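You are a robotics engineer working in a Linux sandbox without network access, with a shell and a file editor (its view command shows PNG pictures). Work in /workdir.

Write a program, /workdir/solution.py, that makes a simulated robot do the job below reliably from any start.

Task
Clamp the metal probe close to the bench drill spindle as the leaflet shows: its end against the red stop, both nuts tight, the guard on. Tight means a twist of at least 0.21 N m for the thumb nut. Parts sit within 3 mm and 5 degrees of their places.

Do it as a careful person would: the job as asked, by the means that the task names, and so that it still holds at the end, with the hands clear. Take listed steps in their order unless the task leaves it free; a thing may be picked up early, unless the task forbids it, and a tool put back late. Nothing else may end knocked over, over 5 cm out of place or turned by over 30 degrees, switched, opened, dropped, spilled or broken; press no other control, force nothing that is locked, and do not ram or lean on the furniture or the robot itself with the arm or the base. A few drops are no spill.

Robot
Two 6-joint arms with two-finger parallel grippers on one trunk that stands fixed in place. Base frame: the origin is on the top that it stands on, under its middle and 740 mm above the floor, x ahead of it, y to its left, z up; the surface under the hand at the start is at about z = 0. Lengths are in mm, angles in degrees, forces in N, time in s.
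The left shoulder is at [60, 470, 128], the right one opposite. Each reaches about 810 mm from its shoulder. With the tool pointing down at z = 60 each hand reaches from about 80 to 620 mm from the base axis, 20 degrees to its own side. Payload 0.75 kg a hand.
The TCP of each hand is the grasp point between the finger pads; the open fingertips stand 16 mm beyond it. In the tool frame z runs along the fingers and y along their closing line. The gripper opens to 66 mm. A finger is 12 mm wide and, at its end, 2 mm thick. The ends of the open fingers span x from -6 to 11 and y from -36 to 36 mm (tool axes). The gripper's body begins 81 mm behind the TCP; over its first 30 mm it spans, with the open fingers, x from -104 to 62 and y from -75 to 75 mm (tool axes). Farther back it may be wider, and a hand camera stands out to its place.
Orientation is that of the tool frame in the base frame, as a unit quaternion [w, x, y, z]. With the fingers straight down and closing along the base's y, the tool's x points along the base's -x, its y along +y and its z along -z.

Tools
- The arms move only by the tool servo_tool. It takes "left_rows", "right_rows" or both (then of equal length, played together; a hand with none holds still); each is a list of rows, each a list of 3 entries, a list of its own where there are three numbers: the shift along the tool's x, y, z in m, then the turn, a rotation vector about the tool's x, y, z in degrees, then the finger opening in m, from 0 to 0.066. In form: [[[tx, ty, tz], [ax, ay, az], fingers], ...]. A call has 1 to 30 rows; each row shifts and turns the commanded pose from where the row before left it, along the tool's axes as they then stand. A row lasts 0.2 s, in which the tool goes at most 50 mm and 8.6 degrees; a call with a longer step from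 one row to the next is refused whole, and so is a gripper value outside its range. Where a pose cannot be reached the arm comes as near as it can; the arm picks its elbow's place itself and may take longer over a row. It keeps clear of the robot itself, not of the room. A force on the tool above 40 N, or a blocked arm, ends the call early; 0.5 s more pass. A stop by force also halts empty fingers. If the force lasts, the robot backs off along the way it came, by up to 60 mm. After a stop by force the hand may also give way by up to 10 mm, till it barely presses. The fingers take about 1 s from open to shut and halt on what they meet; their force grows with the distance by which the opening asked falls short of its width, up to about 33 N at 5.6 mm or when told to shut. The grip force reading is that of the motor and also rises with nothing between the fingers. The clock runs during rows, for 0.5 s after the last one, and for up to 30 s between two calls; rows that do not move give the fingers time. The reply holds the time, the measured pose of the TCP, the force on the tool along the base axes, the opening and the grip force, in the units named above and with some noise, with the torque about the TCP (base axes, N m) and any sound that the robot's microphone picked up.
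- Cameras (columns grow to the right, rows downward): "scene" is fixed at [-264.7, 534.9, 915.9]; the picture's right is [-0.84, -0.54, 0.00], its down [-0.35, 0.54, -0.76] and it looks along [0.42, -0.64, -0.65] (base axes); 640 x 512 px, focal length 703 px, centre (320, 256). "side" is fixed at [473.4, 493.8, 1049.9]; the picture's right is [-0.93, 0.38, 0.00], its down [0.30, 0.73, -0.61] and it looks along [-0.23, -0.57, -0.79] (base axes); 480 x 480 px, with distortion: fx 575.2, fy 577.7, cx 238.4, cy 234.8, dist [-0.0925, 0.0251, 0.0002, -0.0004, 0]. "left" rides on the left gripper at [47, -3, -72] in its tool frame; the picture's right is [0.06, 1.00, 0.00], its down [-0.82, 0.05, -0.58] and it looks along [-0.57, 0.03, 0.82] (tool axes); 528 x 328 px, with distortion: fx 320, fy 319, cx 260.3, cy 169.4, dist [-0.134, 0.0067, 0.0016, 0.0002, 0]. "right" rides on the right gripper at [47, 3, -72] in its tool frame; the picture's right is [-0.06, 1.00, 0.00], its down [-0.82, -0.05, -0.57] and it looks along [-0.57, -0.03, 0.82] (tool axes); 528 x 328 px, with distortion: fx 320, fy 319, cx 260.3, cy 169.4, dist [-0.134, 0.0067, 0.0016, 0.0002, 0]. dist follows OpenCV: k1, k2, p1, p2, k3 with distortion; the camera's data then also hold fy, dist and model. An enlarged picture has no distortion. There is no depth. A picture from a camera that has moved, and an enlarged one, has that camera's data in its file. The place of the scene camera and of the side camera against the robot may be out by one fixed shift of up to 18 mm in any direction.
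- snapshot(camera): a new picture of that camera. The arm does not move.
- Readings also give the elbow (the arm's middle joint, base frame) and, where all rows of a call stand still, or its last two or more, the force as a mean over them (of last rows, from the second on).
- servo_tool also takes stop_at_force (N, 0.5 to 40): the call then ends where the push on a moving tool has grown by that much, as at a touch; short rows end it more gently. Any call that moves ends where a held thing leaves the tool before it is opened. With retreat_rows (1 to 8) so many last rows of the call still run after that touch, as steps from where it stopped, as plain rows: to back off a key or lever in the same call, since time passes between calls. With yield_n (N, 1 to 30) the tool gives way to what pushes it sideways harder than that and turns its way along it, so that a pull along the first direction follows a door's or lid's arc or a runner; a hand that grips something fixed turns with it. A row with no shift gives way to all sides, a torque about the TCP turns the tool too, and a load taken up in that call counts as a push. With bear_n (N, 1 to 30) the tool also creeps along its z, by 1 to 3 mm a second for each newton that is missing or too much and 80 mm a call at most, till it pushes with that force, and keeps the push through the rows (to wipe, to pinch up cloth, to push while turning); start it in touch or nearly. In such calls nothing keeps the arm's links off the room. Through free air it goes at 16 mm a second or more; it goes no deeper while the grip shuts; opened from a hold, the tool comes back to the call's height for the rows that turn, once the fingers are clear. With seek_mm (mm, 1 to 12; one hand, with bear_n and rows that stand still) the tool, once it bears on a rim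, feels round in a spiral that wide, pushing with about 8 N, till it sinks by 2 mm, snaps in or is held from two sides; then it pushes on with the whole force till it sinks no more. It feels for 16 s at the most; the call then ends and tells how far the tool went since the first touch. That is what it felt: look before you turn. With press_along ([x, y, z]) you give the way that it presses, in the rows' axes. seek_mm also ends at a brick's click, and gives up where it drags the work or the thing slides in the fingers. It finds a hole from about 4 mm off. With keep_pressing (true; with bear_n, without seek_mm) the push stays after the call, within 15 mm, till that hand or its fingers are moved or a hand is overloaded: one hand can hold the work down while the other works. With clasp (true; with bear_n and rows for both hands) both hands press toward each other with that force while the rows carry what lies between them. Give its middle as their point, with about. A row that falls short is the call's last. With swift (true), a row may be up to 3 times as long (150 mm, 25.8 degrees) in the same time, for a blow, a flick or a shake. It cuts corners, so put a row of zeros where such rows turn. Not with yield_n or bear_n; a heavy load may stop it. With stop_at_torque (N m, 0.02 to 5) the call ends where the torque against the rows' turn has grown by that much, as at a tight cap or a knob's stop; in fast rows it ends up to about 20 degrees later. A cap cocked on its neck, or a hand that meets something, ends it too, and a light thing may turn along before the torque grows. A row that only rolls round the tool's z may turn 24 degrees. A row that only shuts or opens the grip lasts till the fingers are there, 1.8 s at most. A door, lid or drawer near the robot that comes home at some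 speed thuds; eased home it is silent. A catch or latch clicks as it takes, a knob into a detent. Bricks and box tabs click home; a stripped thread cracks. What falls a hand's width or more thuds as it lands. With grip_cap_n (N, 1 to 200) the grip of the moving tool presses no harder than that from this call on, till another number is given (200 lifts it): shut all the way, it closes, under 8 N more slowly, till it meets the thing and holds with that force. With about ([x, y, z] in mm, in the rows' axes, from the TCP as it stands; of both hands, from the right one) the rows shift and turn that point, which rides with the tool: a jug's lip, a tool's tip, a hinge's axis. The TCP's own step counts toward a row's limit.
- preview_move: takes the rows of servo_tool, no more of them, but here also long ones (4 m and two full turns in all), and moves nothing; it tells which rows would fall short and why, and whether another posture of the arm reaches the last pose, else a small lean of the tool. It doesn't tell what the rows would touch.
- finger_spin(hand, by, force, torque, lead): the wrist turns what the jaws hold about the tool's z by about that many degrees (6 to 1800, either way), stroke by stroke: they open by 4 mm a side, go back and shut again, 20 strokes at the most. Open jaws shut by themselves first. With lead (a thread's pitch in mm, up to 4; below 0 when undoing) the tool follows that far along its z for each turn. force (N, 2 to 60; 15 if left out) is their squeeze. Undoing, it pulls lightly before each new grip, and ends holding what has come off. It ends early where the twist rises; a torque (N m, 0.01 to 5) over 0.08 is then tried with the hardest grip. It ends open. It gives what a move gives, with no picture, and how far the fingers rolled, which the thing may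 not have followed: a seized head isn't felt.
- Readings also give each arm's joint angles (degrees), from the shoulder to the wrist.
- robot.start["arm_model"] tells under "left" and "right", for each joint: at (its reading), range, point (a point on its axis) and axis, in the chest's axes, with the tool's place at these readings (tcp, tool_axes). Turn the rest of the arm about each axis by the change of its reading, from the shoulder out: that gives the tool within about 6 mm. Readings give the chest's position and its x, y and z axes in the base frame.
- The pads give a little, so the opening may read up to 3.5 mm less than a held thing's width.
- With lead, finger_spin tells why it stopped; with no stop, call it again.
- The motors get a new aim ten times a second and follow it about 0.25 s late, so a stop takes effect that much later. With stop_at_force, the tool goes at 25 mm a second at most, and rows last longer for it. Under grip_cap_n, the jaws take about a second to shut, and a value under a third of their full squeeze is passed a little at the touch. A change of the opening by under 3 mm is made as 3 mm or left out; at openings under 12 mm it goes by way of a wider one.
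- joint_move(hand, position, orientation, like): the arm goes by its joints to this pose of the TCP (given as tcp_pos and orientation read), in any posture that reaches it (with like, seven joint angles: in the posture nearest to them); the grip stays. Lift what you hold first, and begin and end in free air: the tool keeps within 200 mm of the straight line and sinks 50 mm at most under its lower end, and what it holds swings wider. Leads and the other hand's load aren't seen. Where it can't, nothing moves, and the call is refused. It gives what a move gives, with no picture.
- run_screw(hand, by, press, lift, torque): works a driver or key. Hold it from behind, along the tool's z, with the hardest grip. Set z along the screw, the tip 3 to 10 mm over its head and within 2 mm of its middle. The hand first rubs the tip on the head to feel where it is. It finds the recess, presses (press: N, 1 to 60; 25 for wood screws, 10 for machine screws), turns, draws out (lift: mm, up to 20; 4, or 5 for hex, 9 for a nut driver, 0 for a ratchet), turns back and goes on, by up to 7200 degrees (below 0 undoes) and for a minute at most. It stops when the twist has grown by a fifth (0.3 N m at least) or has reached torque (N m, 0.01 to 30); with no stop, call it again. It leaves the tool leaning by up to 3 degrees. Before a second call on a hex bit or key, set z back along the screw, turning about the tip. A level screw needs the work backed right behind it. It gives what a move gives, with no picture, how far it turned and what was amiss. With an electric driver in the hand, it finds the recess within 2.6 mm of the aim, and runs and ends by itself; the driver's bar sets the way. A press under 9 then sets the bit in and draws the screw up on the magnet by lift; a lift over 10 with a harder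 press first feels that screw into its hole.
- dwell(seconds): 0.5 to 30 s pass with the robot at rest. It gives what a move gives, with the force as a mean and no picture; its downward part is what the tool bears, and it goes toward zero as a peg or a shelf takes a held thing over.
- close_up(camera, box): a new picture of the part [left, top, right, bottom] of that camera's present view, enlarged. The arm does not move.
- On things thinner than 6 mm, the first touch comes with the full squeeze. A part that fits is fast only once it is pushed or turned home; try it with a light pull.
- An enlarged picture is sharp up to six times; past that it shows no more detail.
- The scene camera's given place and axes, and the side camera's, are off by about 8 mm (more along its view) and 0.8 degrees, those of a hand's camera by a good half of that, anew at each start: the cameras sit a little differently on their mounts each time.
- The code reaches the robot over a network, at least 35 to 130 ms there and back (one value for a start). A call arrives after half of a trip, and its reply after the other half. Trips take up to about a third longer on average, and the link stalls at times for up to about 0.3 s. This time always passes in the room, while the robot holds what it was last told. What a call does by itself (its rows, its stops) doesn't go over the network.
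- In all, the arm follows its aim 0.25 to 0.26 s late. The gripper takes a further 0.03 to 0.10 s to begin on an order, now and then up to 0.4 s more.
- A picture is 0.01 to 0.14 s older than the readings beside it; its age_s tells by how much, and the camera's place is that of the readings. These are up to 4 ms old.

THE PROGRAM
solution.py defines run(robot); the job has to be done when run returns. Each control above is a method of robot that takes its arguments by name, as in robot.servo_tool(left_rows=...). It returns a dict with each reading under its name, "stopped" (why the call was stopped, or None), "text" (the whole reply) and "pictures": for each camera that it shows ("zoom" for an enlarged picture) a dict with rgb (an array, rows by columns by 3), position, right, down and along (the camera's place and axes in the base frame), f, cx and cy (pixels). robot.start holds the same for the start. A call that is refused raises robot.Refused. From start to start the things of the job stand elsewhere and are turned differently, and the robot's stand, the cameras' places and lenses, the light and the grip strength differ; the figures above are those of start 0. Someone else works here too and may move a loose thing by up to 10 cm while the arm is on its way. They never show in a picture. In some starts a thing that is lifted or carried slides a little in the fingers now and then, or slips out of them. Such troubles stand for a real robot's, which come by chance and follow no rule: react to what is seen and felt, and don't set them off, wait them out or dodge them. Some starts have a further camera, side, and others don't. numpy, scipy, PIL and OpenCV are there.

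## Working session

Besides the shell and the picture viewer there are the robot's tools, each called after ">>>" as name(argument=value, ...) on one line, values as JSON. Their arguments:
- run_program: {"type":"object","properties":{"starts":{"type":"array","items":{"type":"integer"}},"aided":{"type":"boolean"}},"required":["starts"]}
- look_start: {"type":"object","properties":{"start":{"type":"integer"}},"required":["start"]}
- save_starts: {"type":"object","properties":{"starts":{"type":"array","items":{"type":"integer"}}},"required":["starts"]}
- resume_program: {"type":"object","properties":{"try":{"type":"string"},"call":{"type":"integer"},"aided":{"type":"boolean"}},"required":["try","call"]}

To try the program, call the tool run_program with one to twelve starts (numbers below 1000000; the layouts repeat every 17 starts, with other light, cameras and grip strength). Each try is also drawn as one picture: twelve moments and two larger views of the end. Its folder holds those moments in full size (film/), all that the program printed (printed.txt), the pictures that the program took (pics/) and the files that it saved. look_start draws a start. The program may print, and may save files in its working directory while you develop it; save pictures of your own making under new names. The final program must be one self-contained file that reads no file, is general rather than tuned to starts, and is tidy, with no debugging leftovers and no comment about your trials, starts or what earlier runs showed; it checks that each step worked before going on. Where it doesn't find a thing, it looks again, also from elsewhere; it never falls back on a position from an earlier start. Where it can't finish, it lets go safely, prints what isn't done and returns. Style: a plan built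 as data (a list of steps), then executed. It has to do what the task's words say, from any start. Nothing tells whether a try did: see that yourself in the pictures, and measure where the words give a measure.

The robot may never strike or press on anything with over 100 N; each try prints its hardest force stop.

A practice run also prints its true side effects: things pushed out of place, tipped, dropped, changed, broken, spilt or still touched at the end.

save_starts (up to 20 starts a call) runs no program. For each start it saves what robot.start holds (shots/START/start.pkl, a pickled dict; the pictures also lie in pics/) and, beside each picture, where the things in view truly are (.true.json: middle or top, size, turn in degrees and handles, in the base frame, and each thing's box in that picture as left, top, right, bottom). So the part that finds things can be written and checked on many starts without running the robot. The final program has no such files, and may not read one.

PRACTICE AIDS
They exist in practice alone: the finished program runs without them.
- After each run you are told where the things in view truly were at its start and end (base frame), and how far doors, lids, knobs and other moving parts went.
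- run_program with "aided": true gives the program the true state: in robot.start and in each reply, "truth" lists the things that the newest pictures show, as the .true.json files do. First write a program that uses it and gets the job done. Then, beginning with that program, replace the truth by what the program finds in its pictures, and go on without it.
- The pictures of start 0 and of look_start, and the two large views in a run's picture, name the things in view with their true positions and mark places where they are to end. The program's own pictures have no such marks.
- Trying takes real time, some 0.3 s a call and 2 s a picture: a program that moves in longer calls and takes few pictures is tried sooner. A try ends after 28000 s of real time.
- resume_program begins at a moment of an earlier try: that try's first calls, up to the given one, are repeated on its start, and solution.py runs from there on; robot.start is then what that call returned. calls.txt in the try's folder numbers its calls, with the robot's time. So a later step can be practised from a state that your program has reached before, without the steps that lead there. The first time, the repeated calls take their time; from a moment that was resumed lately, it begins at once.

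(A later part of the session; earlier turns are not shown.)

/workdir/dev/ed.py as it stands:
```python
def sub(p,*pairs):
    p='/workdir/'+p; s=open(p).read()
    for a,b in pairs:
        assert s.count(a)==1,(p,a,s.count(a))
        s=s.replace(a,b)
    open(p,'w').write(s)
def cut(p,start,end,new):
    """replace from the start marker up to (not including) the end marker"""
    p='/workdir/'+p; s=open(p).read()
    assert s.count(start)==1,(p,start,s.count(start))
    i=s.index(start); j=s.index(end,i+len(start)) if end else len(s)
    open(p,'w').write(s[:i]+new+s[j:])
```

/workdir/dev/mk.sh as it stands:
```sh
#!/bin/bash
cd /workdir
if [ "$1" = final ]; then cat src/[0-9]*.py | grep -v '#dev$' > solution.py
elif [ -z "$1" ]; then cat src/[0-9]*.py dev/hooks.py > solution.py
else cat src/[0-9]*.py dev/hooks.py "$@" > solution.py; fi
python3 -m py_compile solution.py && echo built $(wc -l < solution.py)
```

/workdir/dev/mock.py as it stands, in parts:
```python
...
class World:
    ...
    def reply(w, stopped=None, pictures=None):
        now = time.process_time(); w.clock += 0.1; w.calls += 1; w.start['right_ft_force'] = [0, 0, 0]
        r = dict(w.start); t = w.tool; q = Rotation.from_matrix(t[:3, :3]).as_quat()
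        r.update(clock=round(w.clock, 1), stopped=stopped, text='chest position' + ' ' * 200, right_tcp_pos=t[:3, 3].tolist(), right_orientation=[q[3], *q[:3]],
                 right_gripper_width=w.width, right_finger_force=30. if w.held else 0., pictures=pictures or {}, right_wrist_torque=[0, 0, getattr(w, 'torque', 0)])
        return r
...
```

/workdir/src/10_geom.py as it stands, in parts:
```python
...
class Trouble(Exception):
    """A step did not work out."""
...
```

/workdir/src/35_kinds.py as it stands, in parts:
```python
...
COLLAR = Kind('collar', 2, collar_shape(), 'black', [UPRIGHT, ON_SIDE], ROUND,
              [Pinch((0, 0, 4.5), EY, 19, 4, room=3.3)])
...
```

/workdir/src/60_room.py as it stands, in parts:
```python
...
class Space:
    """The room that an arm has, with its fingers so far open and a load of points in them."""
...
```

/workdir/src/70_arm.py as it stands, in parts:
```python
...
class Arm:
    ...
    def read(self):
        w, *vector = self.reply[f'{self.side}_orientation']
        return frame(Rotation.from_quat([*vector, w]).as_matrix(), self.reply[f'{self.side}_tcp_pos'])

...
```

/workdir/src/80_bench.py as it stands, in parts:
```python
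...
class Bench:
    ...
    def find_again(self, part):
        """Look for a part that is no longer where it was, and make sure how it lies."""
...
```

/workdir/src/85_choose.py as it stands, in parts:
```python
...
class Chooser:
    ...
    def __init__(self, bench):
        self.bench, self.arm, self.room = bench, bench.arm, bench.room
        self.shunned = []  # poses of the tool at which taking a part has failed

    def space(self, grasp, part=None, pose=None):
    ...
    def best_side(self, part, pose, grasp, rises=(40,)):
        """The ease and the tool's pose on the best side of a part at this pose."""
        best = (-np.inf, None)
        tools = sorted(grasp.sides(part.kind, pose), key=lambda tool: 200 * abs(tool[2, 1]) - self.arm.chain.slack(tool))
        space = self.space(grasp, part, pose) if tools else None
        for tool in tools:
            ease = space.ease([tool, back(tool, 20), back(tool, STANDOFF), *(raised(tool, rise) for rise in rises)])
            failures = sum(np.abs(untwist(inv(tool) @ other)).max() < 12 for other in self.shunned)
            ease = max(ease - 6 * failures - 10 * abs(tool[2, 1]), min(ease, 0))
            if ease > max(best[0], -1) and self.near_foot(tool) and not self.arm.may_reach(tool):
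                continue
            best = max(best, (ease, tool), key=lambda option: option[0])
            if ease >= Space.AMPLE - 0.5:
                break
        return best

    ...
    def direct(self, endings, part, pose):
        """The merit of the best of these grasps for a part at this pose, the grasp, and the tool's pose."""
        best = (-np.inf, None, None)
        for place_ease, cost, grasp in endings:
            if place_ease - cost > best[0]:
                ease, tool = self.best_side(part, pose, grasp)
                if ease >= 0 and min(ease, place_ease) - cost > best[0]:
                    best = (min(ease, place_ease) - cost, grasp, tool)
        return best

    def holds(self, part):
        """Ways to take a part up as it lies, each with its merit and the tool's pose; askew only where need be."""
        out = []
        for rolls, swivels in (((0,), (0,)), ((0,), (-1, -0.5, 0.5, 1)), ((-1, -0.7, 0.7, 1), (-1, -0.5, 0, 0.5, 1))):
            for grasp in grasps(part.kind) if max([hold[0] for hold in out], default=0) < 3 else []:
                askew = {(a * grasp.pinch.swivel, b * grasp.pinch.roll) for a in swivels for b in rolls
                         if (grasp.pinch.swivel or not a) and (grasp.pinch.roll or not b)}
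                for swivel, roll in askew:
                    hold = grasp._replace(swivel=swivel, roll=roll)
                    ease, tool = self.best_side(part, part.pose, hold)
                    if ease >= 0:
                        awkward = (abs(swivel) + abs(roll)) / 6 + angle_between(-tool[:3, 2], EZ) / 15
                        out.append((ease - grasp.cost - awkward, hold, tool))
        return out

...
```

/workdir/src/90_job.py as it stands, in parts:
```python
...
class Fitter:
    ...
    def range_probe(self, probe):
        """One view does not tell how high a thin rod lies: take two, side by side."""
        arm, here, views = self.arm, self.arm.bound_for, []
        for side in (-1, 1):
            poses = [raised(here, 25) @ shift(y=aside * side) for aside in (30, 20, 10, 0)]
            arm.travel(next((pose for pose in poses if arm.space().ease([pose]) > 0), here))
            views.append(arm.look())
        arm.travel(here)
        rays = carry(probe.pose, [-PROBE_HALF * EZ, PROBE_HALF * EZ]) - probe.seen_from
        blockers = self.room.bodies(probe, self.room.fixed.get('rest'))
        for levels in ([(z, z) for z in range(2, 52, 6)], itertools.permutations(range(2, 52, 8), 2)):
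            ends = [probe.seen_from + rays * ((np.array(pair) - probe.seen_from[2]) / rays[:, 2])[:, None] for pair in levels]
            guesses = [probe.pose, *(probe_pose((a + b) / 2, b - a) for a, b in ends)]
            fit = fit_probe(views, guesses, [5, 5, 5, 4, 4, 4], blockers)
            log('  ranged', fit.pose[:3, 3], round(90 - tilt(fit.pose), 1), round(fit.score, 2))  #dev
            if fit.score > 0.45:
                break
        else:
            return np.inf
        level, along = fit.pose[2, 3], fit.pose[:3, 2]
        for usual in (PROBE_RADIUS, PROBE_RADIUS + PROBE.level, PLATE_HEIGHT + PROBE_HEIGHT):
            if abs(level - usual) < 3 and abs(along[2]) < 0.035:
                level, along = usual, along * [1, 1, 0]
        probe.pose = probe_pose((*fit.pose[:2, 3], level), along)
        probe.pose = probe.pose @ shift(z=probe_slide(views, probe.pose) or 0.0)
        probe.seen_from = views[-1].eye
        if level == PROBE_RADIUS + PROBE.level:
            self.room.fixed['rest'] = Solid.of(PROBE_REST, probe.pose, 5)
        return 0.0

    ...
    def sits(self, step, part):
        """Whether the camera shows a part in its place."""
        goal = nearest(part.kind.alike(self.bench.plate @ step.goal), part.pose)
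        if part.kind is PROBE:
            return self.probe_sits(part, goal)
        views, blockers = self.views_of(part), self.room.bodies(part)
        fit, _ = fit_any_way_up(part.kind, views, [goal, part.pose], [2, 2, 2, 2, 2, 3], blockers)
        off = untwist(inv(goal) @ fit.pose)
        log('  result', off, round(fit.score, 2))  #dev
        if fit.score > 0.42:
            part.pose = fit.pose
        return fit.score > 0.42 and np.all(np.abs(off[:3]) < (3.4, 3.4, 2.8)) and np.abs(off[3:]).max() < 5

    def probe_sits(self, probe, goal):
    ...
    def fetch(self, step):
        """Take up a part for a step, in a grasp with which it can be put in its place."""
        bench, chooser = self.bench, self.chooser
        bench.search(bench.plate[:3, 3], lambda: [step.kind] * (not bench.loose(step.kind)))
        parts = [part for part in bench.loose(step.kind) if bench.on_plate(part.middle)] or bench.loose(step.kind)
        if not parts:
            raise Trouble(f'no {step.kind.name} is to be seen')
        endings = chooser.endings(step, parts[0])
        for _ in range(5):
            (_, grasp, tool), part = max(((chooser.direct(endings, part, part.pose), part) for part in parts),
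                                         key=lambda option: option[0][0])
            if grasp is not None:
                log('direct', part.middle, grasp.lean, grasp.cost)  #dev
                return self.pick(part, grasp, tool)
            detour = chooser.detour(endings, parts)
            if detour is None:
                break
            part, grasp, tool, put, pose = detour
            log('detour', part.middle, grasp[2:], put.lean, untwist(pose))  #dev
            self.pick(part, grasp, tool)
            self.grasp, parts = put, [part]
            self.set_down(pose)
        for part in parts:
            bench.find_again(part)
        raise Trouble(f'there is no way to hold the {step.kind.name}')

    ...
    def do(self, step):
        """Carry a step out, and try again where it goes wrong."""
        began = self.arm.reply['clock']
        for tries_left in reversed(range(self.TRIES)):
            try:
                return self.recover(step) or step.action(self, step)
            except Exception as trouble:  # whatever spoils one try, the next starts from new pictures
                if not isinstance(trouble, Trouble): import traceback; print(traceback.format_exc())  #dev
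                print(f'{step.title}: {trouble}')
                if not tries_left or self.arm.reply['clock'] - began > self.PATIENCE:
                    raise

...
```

```bash
cd /workdir; cat src/80_bench.py; cat dev/hooks.py
```

```text
# --------------------------------------------------------------------------- getting to know the bench

LEAFLET = [np.array([(x, y, z) for y in (-350, 178) for x, z in ((0, 0), (135, TALLEST), (150, TALLEST), (15, 0))])]
ARM_FOOT = [cylinder(0, 0, 104, 0, 9), cylinder(0, 0, 66, 0, 80), cylinder(0, 0, 50, 80, 170)]
NEAR_ARM_FOOT = np.vstack([cylinder(0, 0, 106, 0, 10), cylinder(0, 0, 110, 60, 110), cylinder(0, 0, 66, 110, 180)])
SLAB = [corners((*-PLATE_HALF, -PLATE_HEIGHT), (*PLATE_HALF, 0))]
ON_SLAB = [cylinder(*body) for body in DRILL + PINS + [(*screw, 4, 0, 3) for screw in SCREWS]]
MAST = [cylinder(0, 0, 50, 0, 500)]
PROBE_REST = [corners((-22, -26, z - 8), (22, 2, z + 8)) for z in (-55, 55)] + [corners((-22, -26, -70), (22, -20, 70))]
# Kept out of: the far end of the bench is another job's.
NEIGHBOURS = [corners((375, 100, 0), (430, 280, 130)), corners((480, 130, 0), (640, 280, TALLEST))]


class Bench:
    """Keeps the room up to date from what the arm's camera sees."""

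    CLUTTER = 130.0  # the height to keep above while the parts are not yet known
    SURE = 3.0  # the merit of a part that was seen from close by

    def __init__(self, robot):
        self.room = Room()
        self.arm = Arm(robot, 'right', self.room)
        foot = shift(*self.arm.chain.shoulder[:2])
        self.room.fixed['foot'] = Solid(cloud(NEAR_ARM_FOOT, 8), [hull(points) for points in ARM_FOOT], foot)
        self.room.fixed['mast'] = Solid.of(MAST, step=14)
        self.lost = set()  # the kinds of which a part has gone astray, and may lie anyhow
        self.dismissed = []  # a kind and a place for each time that a closer look showed no such part there

    @property
    def plate(self):
        return self.room.fixed['plate'].pose

    def loose(self, kind=None):
        return [part for part in self.room.parts
                if not part.mounted and part is not self.arm.held and kind in (None, part.kind)]

    def on_plate(self, points):
        return np.all(np.abs(carry(inv(self.plate), points)[..., :2]) < PLATE_HALF, axis=-1)

    def bearing(self, point):
        return np.degrees(np.arctan2(*(point - self.arm.chain.shoulder)[1::-1]))

    def spots(self, part):
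        """Free places on the bench that the arm reaches with ease, the best first."""
        grid = np.array(list(itertools.product(np.arange(120, 440, 20), np.arange(-480, 40, 20), [0.0])))
        free = cKDTree(self.room.points(part) * [1, 1, 0]).query(grid)[0] - np.ptp(part.points, axis=0).max() / 2
        far = np.linalg.norm((grid - self.arm.chain.shoulder)[:, :2], axis=1)
        cost = np.abs(far - 330) + np.linalg.norm(grid - part.middle, axis=1) / 2 - 4 * np.minimum(free, 35)
        out = []
        for k in np.argsort(cost):
            if free[k] > 10 and all(np.linalg.norm(grid[k] - spot) > 35 for spot in out):
                out.append(grid[k])
        return out[:12]

    def lift(self, part):
        """How far to lift a part so that it comes clear of any pin that stands in it."""
        points, body = self.room.points(part), carry(part.pose, part.points)
        points = points[points[:, 2] < PLATE_HEIGHT + STUD_HEIGHT + 1]
        within = points[cKDTree(body[:, :2]).query(points[:, :2])[0] < 3]
        return max(40.0, within[:, 2].max(initial=0) - body[:, 2].min() + 10)

    def missing(self):
        return [kind for kind in KINDS if sum(part.kind is kind for part in self.room.parts) < kind.count]

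    # ----- calibration

    def sight_fingers(self):
        """Learn how the camera sits on the hand."""
        arm, calibration = self.arm, self.arm.calibration
        for opening in (25, FULL_OPENING):
            arm.grip(opening)
            shape = finger_shape(arm.width)
            views = [arm.look()]
            views.append(arm.zoom(views[0], carry(arm.pose, shape.edges[:, :3]), 30))
            views = [View(view.picture, calibration.mount) for view in views]
            starts = [shift(*calibration.mount[:3, :3] @ v) for v in itertools.product((-3, 3), (-3, 3), (-8, 0, 8))]
            fit = max((fit_shape(shape, views, np.eye(4), [8, 8, 8, 0.5, 0.5, 0.5], 4, start=start)
                       for start in [np.eye(4), *starts]), key=lambda fit: fit.support)
            log('fingers', untwist(fit.pose), round(fit.score, 2))  #dev
            if fit.score > 0.6:
                calibration.add(None, calibration.mount, fit)
                calibration.solve(2)

    def sight_plate(self, view, afresh=False):
        """Calibrate the arm further by the plate, if the view shows enough of it."""
        calibration, fixed = self.arm.calibration, self.room.fixed
        if afresh:
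            fit = find_plate(view)
        else:
            early = len(calibration.sights) < 7
            doubt, reach = ([10, 10, 10, 3, 3, 3], 8) if early else ([2, 2, 2, 0.7, 0.7, 0.7], 2)
            blockers = self.room.bodies(fixed['plate'], fixed['drill'])
            fit = fit_shape(PLATE, [view], self.plate, doubt, reach, blockers)
            log('  plate', untwist(inv(self.plate) @ fit.pose), round(fit.score, 2), round(fit.support))  #dev
        if fit.score < 0.52 or fit.support < 100:
            return False
        if 'plate' not in fixed:
            calibration.values[18:] = *fit.pose[:2, 3], heading(fit.pose)
            fixed.update(plate=Solid.of(SLAB, step=6), drill=Solid.of(ON_SLAB, step=6))
        calibration.add(self.arm.picture_readings, view.pose, fit)
        calibration.solve(3 if len(calibration.sights) < 7 else 1)
        fixed['plate'].pose = fixed['drill'].pose = calibration.plate
        return True

    def look_at(self, point, distance, bearing=None, leans=(0, 15, 30)):
        """A view of a point, or None where the arm cannot get one."""
        pose = self.arm.viewpoint(np.asarray(point, float), distance, bearing, leans)
        if pose is None:
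            return None
        self.arm.travel(pose)
        return self.arm.look()

    def find_plate(self):
        ahead = self.arm.chain.shoulder * [1, 1, 0]
        for leans, bearing, reach in itertools.product(((0, 15), (15, 30)), (35, 60, 10, -20), (400, 300, 500)):
            view = self.look_at(ahead + reach * turn(z=bearing)[:3, 0], 450, bearing, leans)
            if view is not None and self.sight_plate(view, afresh=True):
                return
        raise Trouble("the drill's plate is nowhere to be seen")

    def survey(self):
        self.sight_fingers()
        self.find_plate()
        behind = carry(self.plate, corners((*-PLATE_HALF, 0), (*PLATE_HALF, 0)))[:, 0].max()
        self.room.fixed['leaflet'] = Solid.of(LEAFLET, shift(behind, self.plate[1, 3]), 14)
        self.room.floor = self.CLUTTER
        seen = []
        for bearing, lean in ((20, 0), (-10, -25), (-40, 0), (60, -30), (90, 0), (110, 30), (150, 15), (170, 35)):
            view = self.look_at(carry(self.plate, (-5, -20, 0)), 250, heading(self.plate) + bearing, (lean, lean / 2))
            if view is not None:
                self.sight_plate(view) or self.sight_plate(view, afresh=True)
                seen.append((view, self.arm.picture_readings))
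        if len(self.arm.calibration.sights) < 6:
            raise Trouble('the plate shows too poorly to calibrate the arm')
        log('calibration', self.arm.calibration.values)  #dev
        for view, readings in seen:
            view.pose = self.arm.calibration.true(readings) @ self.arm.calibration.mount
        leaflet = find_leaflet([view for view, _ in seen], self.room.bodies(self.room.fixed['leaflet']), behind)
        if leaflet is not None:
            self.room.fixed['leaflet'].pose = leaflet @ shift(y=(inv(leaflet) @ self.plate)[1, 3])
        log('leaflet', leaflet is not None and untwist(leaflet))  #dev
        self.room.fixed['neighbours'] = Solid.of(NEIGHBOURS)
        self.search(self.plate[:3, 3], self.missing)
        for probe in self.loose(PROBE):
            self.room.fixed['rest'] = Solid.of(PROBE_REST, probe.pose, 5)
        self.room.floor = 0.0

    # ----- parts

    def search(self, around, wanted, radii=(np.inf,)):
        """Look the bench over, outward from a point and then from other sides, till no kind is wanted."""
        grid = np.array([(x, y, 0.0) for x, y in itertools.product(*(np.arange(a + 50, b, 50) for a, b in BENCH.T))])
        grid = grid[np.argsort(np.linalg.norm(grid - around, axis=1))]
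        grid[self.on_plate(grid), 2] = PLATE_HEIGHT
        fixed = self.room.bodies(*self.room.parts, self.room.fixed['plate'] if self.lost else None)
        grid = grid[[not hidden(point[None], point + 400 * EZ, fixed, 15.0)[0] for point in grid]]
        floor, self.room.floor, self.dismissed = self.room.floor, max(self.room.floor, 60.0), []
        try:
            for radius, aside in itertools.product(radii, (0, 70, -70)):
                left, examined = grid[np.linalg.norm(grid - around, axis=1) < radius], []
                while wanted() and len(left):
                    near = left[np.linalg.norm(left - left[0], axis=1) < 130].mean(axis=0)
                    view = self.look_at(near, 320, self.bearing(left[0]) + aside, (15, 0, 30))
                    left = left[1:]
                    if view is not None:
                        self.sight_plate(view)
                        self.notice(view)
                        left = left[[not self.in_sight(view, corners(p - (30, 30, 0), p + 30), fixed) for p in left]]
                        self.follow_up(view, [kind for kind in wanted() if aside or kind in self.lost], examined)
        finally:
            self.room.floor = floor

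    def find_again(self, part):
        """Look for a part that is no longer where it was, and make sure how it lies."""
        kind = part.kind
        self.lost.add(kind)
        self.room.parts = [other for other in self.room.parts if other is not part]
        known = self.loose(kind)

        def wanted():
            for found in self.loose(kind):
                if found not in known and found.merit < self.SURE:
                    known.append(found)
                    self.make_sure(found)
            return [kind] * (kind in self.missing())

        self.search(part.middle * [1, 1, 0], wanted, (110, np.inf))

    def make_sure(self, part):
        """Look from two sides how a part lies. Forget it if it does not show, and was never seen from close by."""
        self.room.parts.remove(part)
        verdict = self.examine(part.kind, part.middle)
        if verdict is None or not verdict and (part.merit >= self.SURE or part.kind is PROBE):
            self.room.parts.append(part)

    def refuted(self, kind, point):
        return sum(kind is other and np.linalg.norm((point - place)[:2]) < 20 for other, place in self.dismissed) > 1

    def strays(self, view, kind):
        """The outlines, in pixels, of the patches that look like a part and that nothing known accounts for."""
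        room, grey = self.room, kind.colour == 'grey'
        unlike = [part for part in room.parts if part.kind.colour != kind.colour] + [room.fixed.get('rest')]
        colour = cv2.morphologyEx(view.colours[kind.colour].astype(np.uint8), cv2.MORPH_OPEN, np.ones((3, 3))) > 0
        blockers = room.bodies(room.fixed['plate'], *([] if grey else unlike))
        on_plate = open_pixels(view, blockers, PLATE_HEIGHT, 4.0 if grey else 2.0, self.plate)
        on_bench = open_pixels(view, room.bodies(*unlike), 1.0, 2.5)
        return patches(view, kind, on_bench & colour | on_plate & (view.crisp if grey else colour))

    def follow_up(self, view, kinds, examined):
        """Examine whatever in a view may be a missing part, unless it is at a place that was examined."""
        for kind in kinds:
            for outline in self.strays(view, kind)[:2]:
                point = view.ground(outline.mean(axis=0), PLATE_HEIGHT)
                if (kind in self.missing() and not self.refuted(kind, point)
                        and all(np.linalg.norm(point - other) > 25 for other in examined)):
                    examined.append(point)
                    self.examine(kind, point)

    def examine(self, kind, point):
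        """Look from two sides at what may be a part that lies anyhow, and take it in if it is one.

        Tell whether it is, or None where it cannot be seen.
        """
        eyes, views, zooms, outlines = [], [], [], []
        distance = 170 + np.ptp(kind.painted, axis=0).max() / 1.5
        for aside in (-40, 40, 110, -110, 180):
            pose = self.arm.viewpoint(point, distance, self.bearing(point) + aside, (0, 15, -15, 30))
            eye = None if pose is None else carry(pose, self.arm.calibration.mount[:3, 3])
            if len(views) == 2 or eye is None or any(angle_between(eye - point, other - point) < 15 for other in eyes):
                continue
            eyes.append(eye)
            self.arm.travel(pose)
            view = self.arm.look()
            self.sight_plate(view)
            near = [outline for outline in self.strays(view, kind)
                    if np.linalg.norm(view.ground(outline.mean(axis=0), point[2]) - point) < distance / 5]
            log('  strays', kind.name, point, len(near))  #dev
            if near:
                views.append(view)
                outlines.append(near[0])
                zooms.append(self.arm.zoom(view, view.ground(near[0], point[2])))
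        fit = self.fit_stray(kind, views, zooms, outlines) if views else Fit(np.eye(4))
        log('  examined', carry(fit.pose, kind.middle), fit.pose[2, :3], round(fit.score, 2), len(views))  #dev
        if fit.score > 0.48:
            self.room.parts.append(Part(kind, laid_flat(kind, fit.pose), self.SURE, views[-1].eye))
        else:
            self.dismissed.append((kind, point))
        return fit.score > 0.48 if views else None

    def fit_stray(self, kind, views, zooms, outlines):
        guesses, blockers = fit_outlines(kind, views, outlines), self.room.bodies(self.room.fixed.get('rest'))
        if kind is PROBE:
            return fit_probe(views, [probe_pose(guess[:3, 3], guess[:3, 2]) for guess in guesses], [5, 5, 5, 4, 4, 4], blockers)
        guesses = [max(kind.flipped(guess), key=lambda pose: pose[2, 2]) for guess in guesses]
        return fit_any_way_up(kind, views + zooms, guesses, [3, 3, 3, 6, 6, 6], blockers, quarters=True)[0]

    @staticmethod
    def in_sight(view, points, blockers):
        return view.shows(points, blockers).all() and np.linalg.norm(points[0] - view.eye) < 480

    def notice(self, view):
        """Bring the loose parts up to date with a view."""
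        loose = self.loose()
        kinds = [kind for kind in KINDS if kind in self.missing() or self.loose(kind)]
        found = find_parts(view, kinds, self.room.bodies(*loose, self.room.fixed.get('rest')))
        found = [Part(kind, pose, merit * min(1.2, (350 / np.linalg.norm(pose[:3, 3] - view.eye)) ** 0.5), view.eye)
                 for merit, kind, pose in found if merit > 0.7 and not self.refuted(kind, carry(pose, kind.middle))]
        log('  found', [(p.kind.name, p.middle.round().tolist(), round(tilt(p.pose)), round(p.merit, 2)) for p in found])  #dev
        for part in loose:
            blockers = self.room.bodies(part, self.room.fixed.get('rest'))
            if (self.in_sight(view, carry(part.pose, part.kind.painted) + 0.5 * EZ, blockers)
                    and not any(new.kind is part.kind and self.overlap(new, part) for new in found)
                    and best_fit(part.kind.shape, [view], [part.pose], LYING, 3.0, blockers).score < 0.35):
                log('  gone', part.kind.name, part.middle)  #dev
                self.room.parts.remove(part)
        for new in found:
            rivals = [part for part in self.loose() if self.overlap(new, part)]
            if all(new.merit > part.merit for part in rivals):
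                same = [part for part in rivals if part.kind is new.kind][:1]
                self.room.parts = [part for part in self.room.parts if part in same or part not in rivals]
                if same:
                    same[0].pose, same[0].merit, same[0].seen_from = new.pose, new.merit, view.eye
                else:
                    self.room.parts.append(new)

    @staticmethod
    def overlap(a, b):
        reach = 60 if a.kind is b.kind is PROBE else 15
        return (np.linalg.norm((a.middle - b.middle)[:2]) < reach
                or any(gap(one.bodies, one.pose, carry(other.pose, other.points)) < -3 for one, other in ((a, b), (b, a))))


import pickle, time, copy
np.set_printoptions(precision=2, suppress=True, linewidth=220)
DEV = {'dumps': [], 'last': '', 'states': {}, 'calls': 0, 'state': None, 'until': 99, 't0': time.time()}
def log(*a):
    DEV['last'] = ' '.join(str(x) for x in a)[:60]
    print(*a)
class Counted:
    def __init__(self, robot):
        self._r = robot
        self.start = DEV['state']['start'] if DEV['state'] else robot.start
        self.Refused = robot.Refused
        self.start['pictures']['right'].setdefault('rgb', np.full((8, 8, 3), 150 * np.exp([0.05, 0.01, -0.06])))
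    def __getattr__(self, name):
        f = getattr(self._r, name)
        def g(*a, **k):
            DEV['calls'] += 1
            r = f(*a, **k)
            if isinstance(r, dict) and r.get('clock', 0) > DEV.get('cap', 2600): raise RuntimeError('DEV TIME CAP')
            if isinstance(r, dict) and r.get('truth'): DEV['truth'] = r['truth']
            return r
        return g
def dump(view, tool, arm):
    room = arm.room
    pic = {k: v for k, v in view.picture.items()}
    pic['rgb'] = cv2.imencode('.jpg', np.asarray(pic['rgb'], np.uint8)[..., ::-1], [cv2.IMWRITE_JPEG_QUALITY, 97, cv2.IMWRITE_JPEG_SAMPLING_FACTOR, cv2.IMWRITE_JPEG_SAMPLING_FACTOR_444])[1]
    DEV['dumps'].append(dict(pic=pic, pose=view.pose, tool=tool, width=arm.width, tag=DEV['last'], clock=arm.reply['clock'],
        plate=arm.calibration.plate, held=arm.held and arm.held.kind.name, in_hand=arm.in_hand, mount=arm.calibration.mount,
        fixed={k: v.pose for k, v in room.fixed.items()},
        parts=[(p.kind.name, p.pose, p.mounted, p is arm.held) for p in room.parts]))
    print('      #%d' % (len(DEV['dumps']) - 1), end=' ')
def truth(arm, name):
    t = DEV.get('truth') or []
    return [{k: v for k, v in x.items() if k not in ('name', 'size', 'box', 'foot_top_z')} for x in t if isinstance(x, dict) and x.get('name') == name and x['centre'][2] > 30] or str(t)[:300]
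def wanted_steps(robot):
    return range(11)
def light(reply):
    out = {k: v for k, v in reply.items() if k != 'pictures'}
    out['pictures'] = {c: {k: v for k, v in p.items() if k != 'rgb'} for c, p in (reply.get('pictures') or {}).items()}
    return out
def save_state(bench, key):
    arm, room = bench.arm, bench.room
    DEV['states'][key] = copy.deepcopy(dict(calls=DEV['calls'], start=light(bench.arm.robot.start), key=key,
        arm={k: getattr(arm, k) for k in ('aim', 'opening', 'goal', 'sag', 'drag', 'in_hand', 'home', 'gains')}, reply=light(arm.reply),
        values=arm.calibration.values, sights=arm.calibration.sights, floor=room.floor,
        fixed={k: (v.points.astype(np.float32), v.bodies, v.pose) for k, v in room.fixed.items()},
        parts=[(KINDS.index(p.kind), p.pose, p.merit, p.mounted, p is arm.held) for p in room.parts]))
    print('\n===== state', key, 'call', DEV['calls'], 'clock', arm.reply['clock'], 'real', round(time.time() - DEV['t0']), 'cpu', round(time.process_time()))
def load_state(bench):
    s = DEV['state']
    if not s:
        return None
    arm, room = bench.arm, bench.room
    for k, v in s['arm'].items(): setattr(arm, k, v)
    arm.reply = s['reply']; DEV['calls'] = s['calls']
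    arm.calibration.values, arm.calibration.sights, room.floor = s['values'], s['sights'], s['floor']
    room.fixed = {k: Solid(*v) for k, v in s['fixed'].items()}
    for k, pose, merit, mounted, held in s['parts']:
        p = Part(KINDS[k], pose, merit); p.mounted = mounted; room.parts.append(p)
        if held: arm.held = p
    return s['key']
def save_dumps():
    pickle.dump(DEV['dumps'], open('dumps.pkl', 'wb'))
    pickle.dump(DEV['states'], open('states.pkl', 'wb'))
    print('\n' + ' ' * 3000)
_run = run
def run(robot):
    try:
        _run(Counted(robot))
    except Exception:
        import traceback; print(traceback.format_exc())
    finally:
        save_dumps()
```

```bash
cd /workdir; cat > dev/e7.py <<'EOF'
exec(open('dev/ed.py').read())
sub('src/90_job.py',
 ("        return fit.score > 0.42 and np.all(np.abs(off[:3]) < (3.4, 3.4, 2.8)) and np.abs(off[3:]).max() < 5\n",
  "        askew = np.abs(off[3:]).max() > (10 if part.kind is COLLAR else 5)\n"
  "        return fit.score > 0.42 and np.all(np.abs(off[:3]) < (3.4, 3.4, 2.8)) and not askew\n"),
 ("if abs(level - usual) < 3 and abs(along[2]) < 0.035:", "if abs(level - usual) < 5 and abs(along[2]) < 0.035:"),
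 ("        for part in parts:\n            bench.find_again(part)\n        raise Trouble(f'there is no way to hold",
  "        chooser.least = Space.LEAST + 1\n        for part in parts:\n            bench.find_again(part)\n        raise Trouble(f'there is no way to hold"),
 ("        began = self.arm.reply['clock']\n", "        began, self.chooser.least = self.arm.reply['clock'], 0.0\n"),
)
sub('src/85_choose.py',
 ("        self.shunned = []  # poses of the tool at which taking a part has failed\n",
  "        self.shunned = []  # poses of the tool at which taking a part has failed\n"
  "        self.least = 0.0  # the least ease with which a part is taken up\n"),
 ("if ease > max(best[0], -1) and self.near_foot", "if ease > max(best[0], self.least - 1) and self.near_foot"),
 ("                if ease >= 0 and min(ease, place_ease) - cost > best[0]:", "                if ease >= self.least and min(ease, place_ease) - cost > best[0]:"),
 ("                    if ease >= 0:\n                        awkward", "                    if ease >= self.least:\n                        awkward"),
)
EOF
python3 dev/e7.py; dev/mk.sh; cat src/35_kinds.py; cat dev/n1.py; cat dev/mocks.sh
```

```text
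built 2520
class Pinch(NamedTuple):
    """Where fingers can close on a part, along which way, on what width, and how far their tips go beyond.

    Fingers that come askew, swivelled about the upright or rolled sideways so far, square the part up as they close.
    No corner of a tip may come farther under the point than there is room for.
    """
    point: tuple
    closing: np.ndarray
    width: float
    depth: float
    swivel: float = 0.0
    roll: float = 0.0
    room: float = np.inf

    def depth_at(self, lean):
        sine, cosine = np.abs([np.sin(np.radians(lean)), np.cos(np.radians(lean))])
        return min(self.depth, (self.room - 5 * sine) / cosine) if cosine > 0.6 else min(self.depth, self.room)


class Kind:
    """A kind of part: its looks, the ways in which it can lie, and the ways to hold it.

    The first rest is the way it comes, and the first pinch is the best.
    """

    def __init__(self, name, count, shape, colour, rests, symmetries, pinches, painted=None, level=0.0):
        self.name, self.count, self.shape, self.colour, self.level = name, count, shape, colour, level
        self.symmetries, self.pinches = symmetries, pinches
        self.round = len(symmetries) > 2
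        self.painted = shape.points if painted is None else painted
        self.rests = [shift(z=-carry(rest, shape.points)[:, 2].min()) @ rest for rest in rests]
        self.middle = (shape.points.min(axis=0) + shape.points.max(axis=0)) / 2
        self.centre = (self.painted.min(axis=0) + self.painted.max(axis=0)) / 2  # of its coloured body
        self.cloud = cloud(shape.points, 4.0)

    def alike(self, pose):
        """The poses in which a part looks and serves the same as in this one."""
        return [pose @ symmetry for symmetry in self.symmetries]

    def flipped(self, pose, quarters=False):
        """This pose and the others in which the part's coloured body fills about the same place."""
        long = np.eye(3)[np.ptp(self.painted, axis=0).argmax()]
        flips = [turn(*angle * long) @ turn(*end * np.roll(long, 1))
                 for angle in range(0, 360, 90 if quarters else 180) for end in (0, 180)]
        flips = [UPRIGHT, OVERTURNED] if self.round else flips
        return [pose @ shift(*self.centre) @ flip @ shift(*-self.centre) for flip in flips]

    def lowest(self, pose):
        return carry(pose, self.shape.points)[:, 2].min()


UPRIGHT, OVERTURNED, ON_SIDE = np.eye(4), turn(x=180), turn(x=90)
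TUMBLED = [ON_SIDE, turn(x=-90), OVERTURNED, turn(y=90), turn(y=-90)]
ROUND = [turn(z=angle) for angle in range(0, 360, 15)]

CRADLE = Kind('cradle', 2, cradle_shape(), 'black', [UPRIGHT, *TUMBLED], [UPRIGHT],
              [Pinch((-3, 0, 12), EY, 28, 5, 30), Pinch((-3, 0, 12), EZ, 24, 5, 30)])
STRAP = Kind('strap', 2, strap_shape(), 'grey', [turn(y=1.9), *TUMBLED], [UPRIGHT],
             [Pinch((-2.7, 0, 5), EY, 20, 4, 36, room=4.2), Pinch((-2.5, 0, 5), EX, 61, 4, room=4.0),
              Pinch((-2.7, 0, 5), EZ, 10, 3, 30)])
COLLAR = Kind('collar', 2, collar_shape(), 'black', [UPRIGHT, ON_SIDE], ROUND,
              [Pinch((0, 0, 4.5), EY, 19, 4, room=3.3)])
NUT = Kind('thumb nut', 2, nut_shape(), 'yellow', [UPRIGHT, ON_SIDE, OVERTURNED], ROUND,
           [Pinch((0, 0, 13), EY, 29.6, 4), Pinch((0, 0, 13), EY, 29.6, 1)])
STOP = Kind('end stop', 1, stop_shape(), 'red', [UPRIGHT, ON_SIDE, OVERTURNED], ROUND, [Pinch((0, 0, 20), EY, 22, 5)])
GUARD = Kind('guard', 1, guard_shape(), 'yellow', [UPRIGHT, turn(y=98)], [UPRIGHT, turn(z=180)],
             [Pinch((0, 0, 7), EY, 62, 2), Pinch((0, 0, 40), EX, 2.6, 8, 44), Pinch((0, 0, 48), EX, 2.6, 6, 44, 34)],
             painted=corners((-8, -31, 0), (8, 31, 13.6)))
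PROBE = Kind('probe', 1, probe_shape(), 'grey', [ON_SIDE], [UPRIGHT, turn(y=180)],
             [Pinch((0, 0, 14), EX, 3.5, 9), Pinch((0, 0, 14), EX, 3.5, 0.8)], level=24.5)
KINDS = [CRADLE, STRAP, COLLAR, NUT, STOP, GUARD, PROBE]

import re,sys,glob,ast
import numpy as np
for d in sorted(glob.glob('/workdir/runs/%s_start*'%sys.argv[1])):
    txt=open(d+'/printed.txt').read()
    for sec in txt.split('===== Tighten the thumb nut ')[1:]:
        sec=sec.split('===== state')[0]; y=-195 if sec.startswith('by the drill') else -281
        stroke=int(re.search(r'stroke (\d+)',sec).group(1)); out=[]; total=0; last=None; n=0; pend=0
        for line in sec.split('\n'):
            if ' turned ' in line:
                h=float(line.split(' turned ')[1].split()[2]); pend+= stroke if h>1.2 else min(stroke,90); out.append('.') if h<1 else None
            if 'STOP' in line: out.append('S')
            if 'tighter' in line: tq=float(line.split('tighter')[1].split()[2]); n+=1; pend+=2; mx=max(mx,tq) if n>1 else tq
            m=re.search(r"nut \[([^\]]*)\] ([\d.]+) (\[.*\])",line)
            if m:
                t=[x for x in ast.literal_eval(m.group(3)) if abs(x['centre'][1]-y)<5]
                if not t: continue
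                yaw=t[0]['yaw']
                if last is not None:
                    dd=(last-yaw)%360; dd+=360*round((pend-20-dd)/360); total+=dd
                hh=float(m.group(1).split()[2])
                if hh<1.2: out.append('%s%d(h%.2f)'%('T%d:%.2f '%(n,mx) if n else '',total,hh))
                last=yaw; pend=0; n=0
        print(d[-3:],y,stroke,' '.join(out))
#!/bin/bash
# mocks.sh "seed troubles" layouts...
cd /workdir; a=$1; shift
printf '%s\n' "$@" | xargs -P2 -I{} sh -c "OMP_NUM_THREADS=1 timeout ${T:-280} python3 dev/mock.py {} $a > /tmp/m{}.txt 2>&1"
for s in "$@"; do grep -E 'MOCK|[a-z]: the|: there|: no |: a pose|Error|Giving|cannot|RESULT' /tmp/m$s.txt | cut -c1-150 | uniq -c | tail -${N:-6}; done
```

```bash
cd /workdir; N=12 T=550 dev/mocks.sh "5 smt" 2 9
```

```text
      1 MOCK: lands [ 572. -156.    2.] [-0.  1.  0.]
      1 Lay the probe in: the probe slipped out of the fingers
      1 MOCK: move collar [ 205.  -459.     4.5] [ 257.22 -441.13    4.5 ]
      1 MOCK: move thumb nut [ 351.  -488.     9.5] [ 316.49 -504.3     9.5 ]
      1 MOCK: move thumb nut [ 316.49 -504.3     9.5 ] [ 313.22 -523.9     9.5 ]
      1 MOCK: move thumb nut [ 313.22 -523.9     9.5 ] [ 267.78 -513.05    9.5 ]
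      1 MOCK: move collar [ 292.  -389.     4.5] [ 229.7  -453.61    4.5 ]
      1 Lay the probe in: no probe is to be seen
      1 MOCK: move thumb nut [ 267.78 -513.05    9.5 ] [ 295.73 -445.53    9.5 ]
      1 Lay the probe in: no probe is to be seen
      1 Giving up: no probe is to be seen
      1 RESULT ['2', '5', 'smt'] +++----------- clock 1463 calls 709 pics 323 cpu 373 worst gap 3.8
      1 MOCK: move collar [ 322.  -436.     4.5] [ 310.83 -417.6     4.5 ]
      1 MOCK: move end stop [215. -36.  18.] [175.05 -47.53  18.  ]
      1 Fit the end stop: the end stop is not where it was
      1 MOCK: drop strap [ 187.04 -310.17   45.04]
      1 MOCK: lands [ 187. -310.    5.] [-0. -0.  1.]
      1 Fit the strap by the drill: the strap slipped out of the fingers
      1 RESULT ['9', '5', 'smt'] ++++++++--++++ clock 970 calls 710 pics 209 cpu 86 worst gap 2.4
```

```bash
cd /workdir; cp -r src dev/src_bak_023; dev/mk.sh
```

```text
built 2520
```

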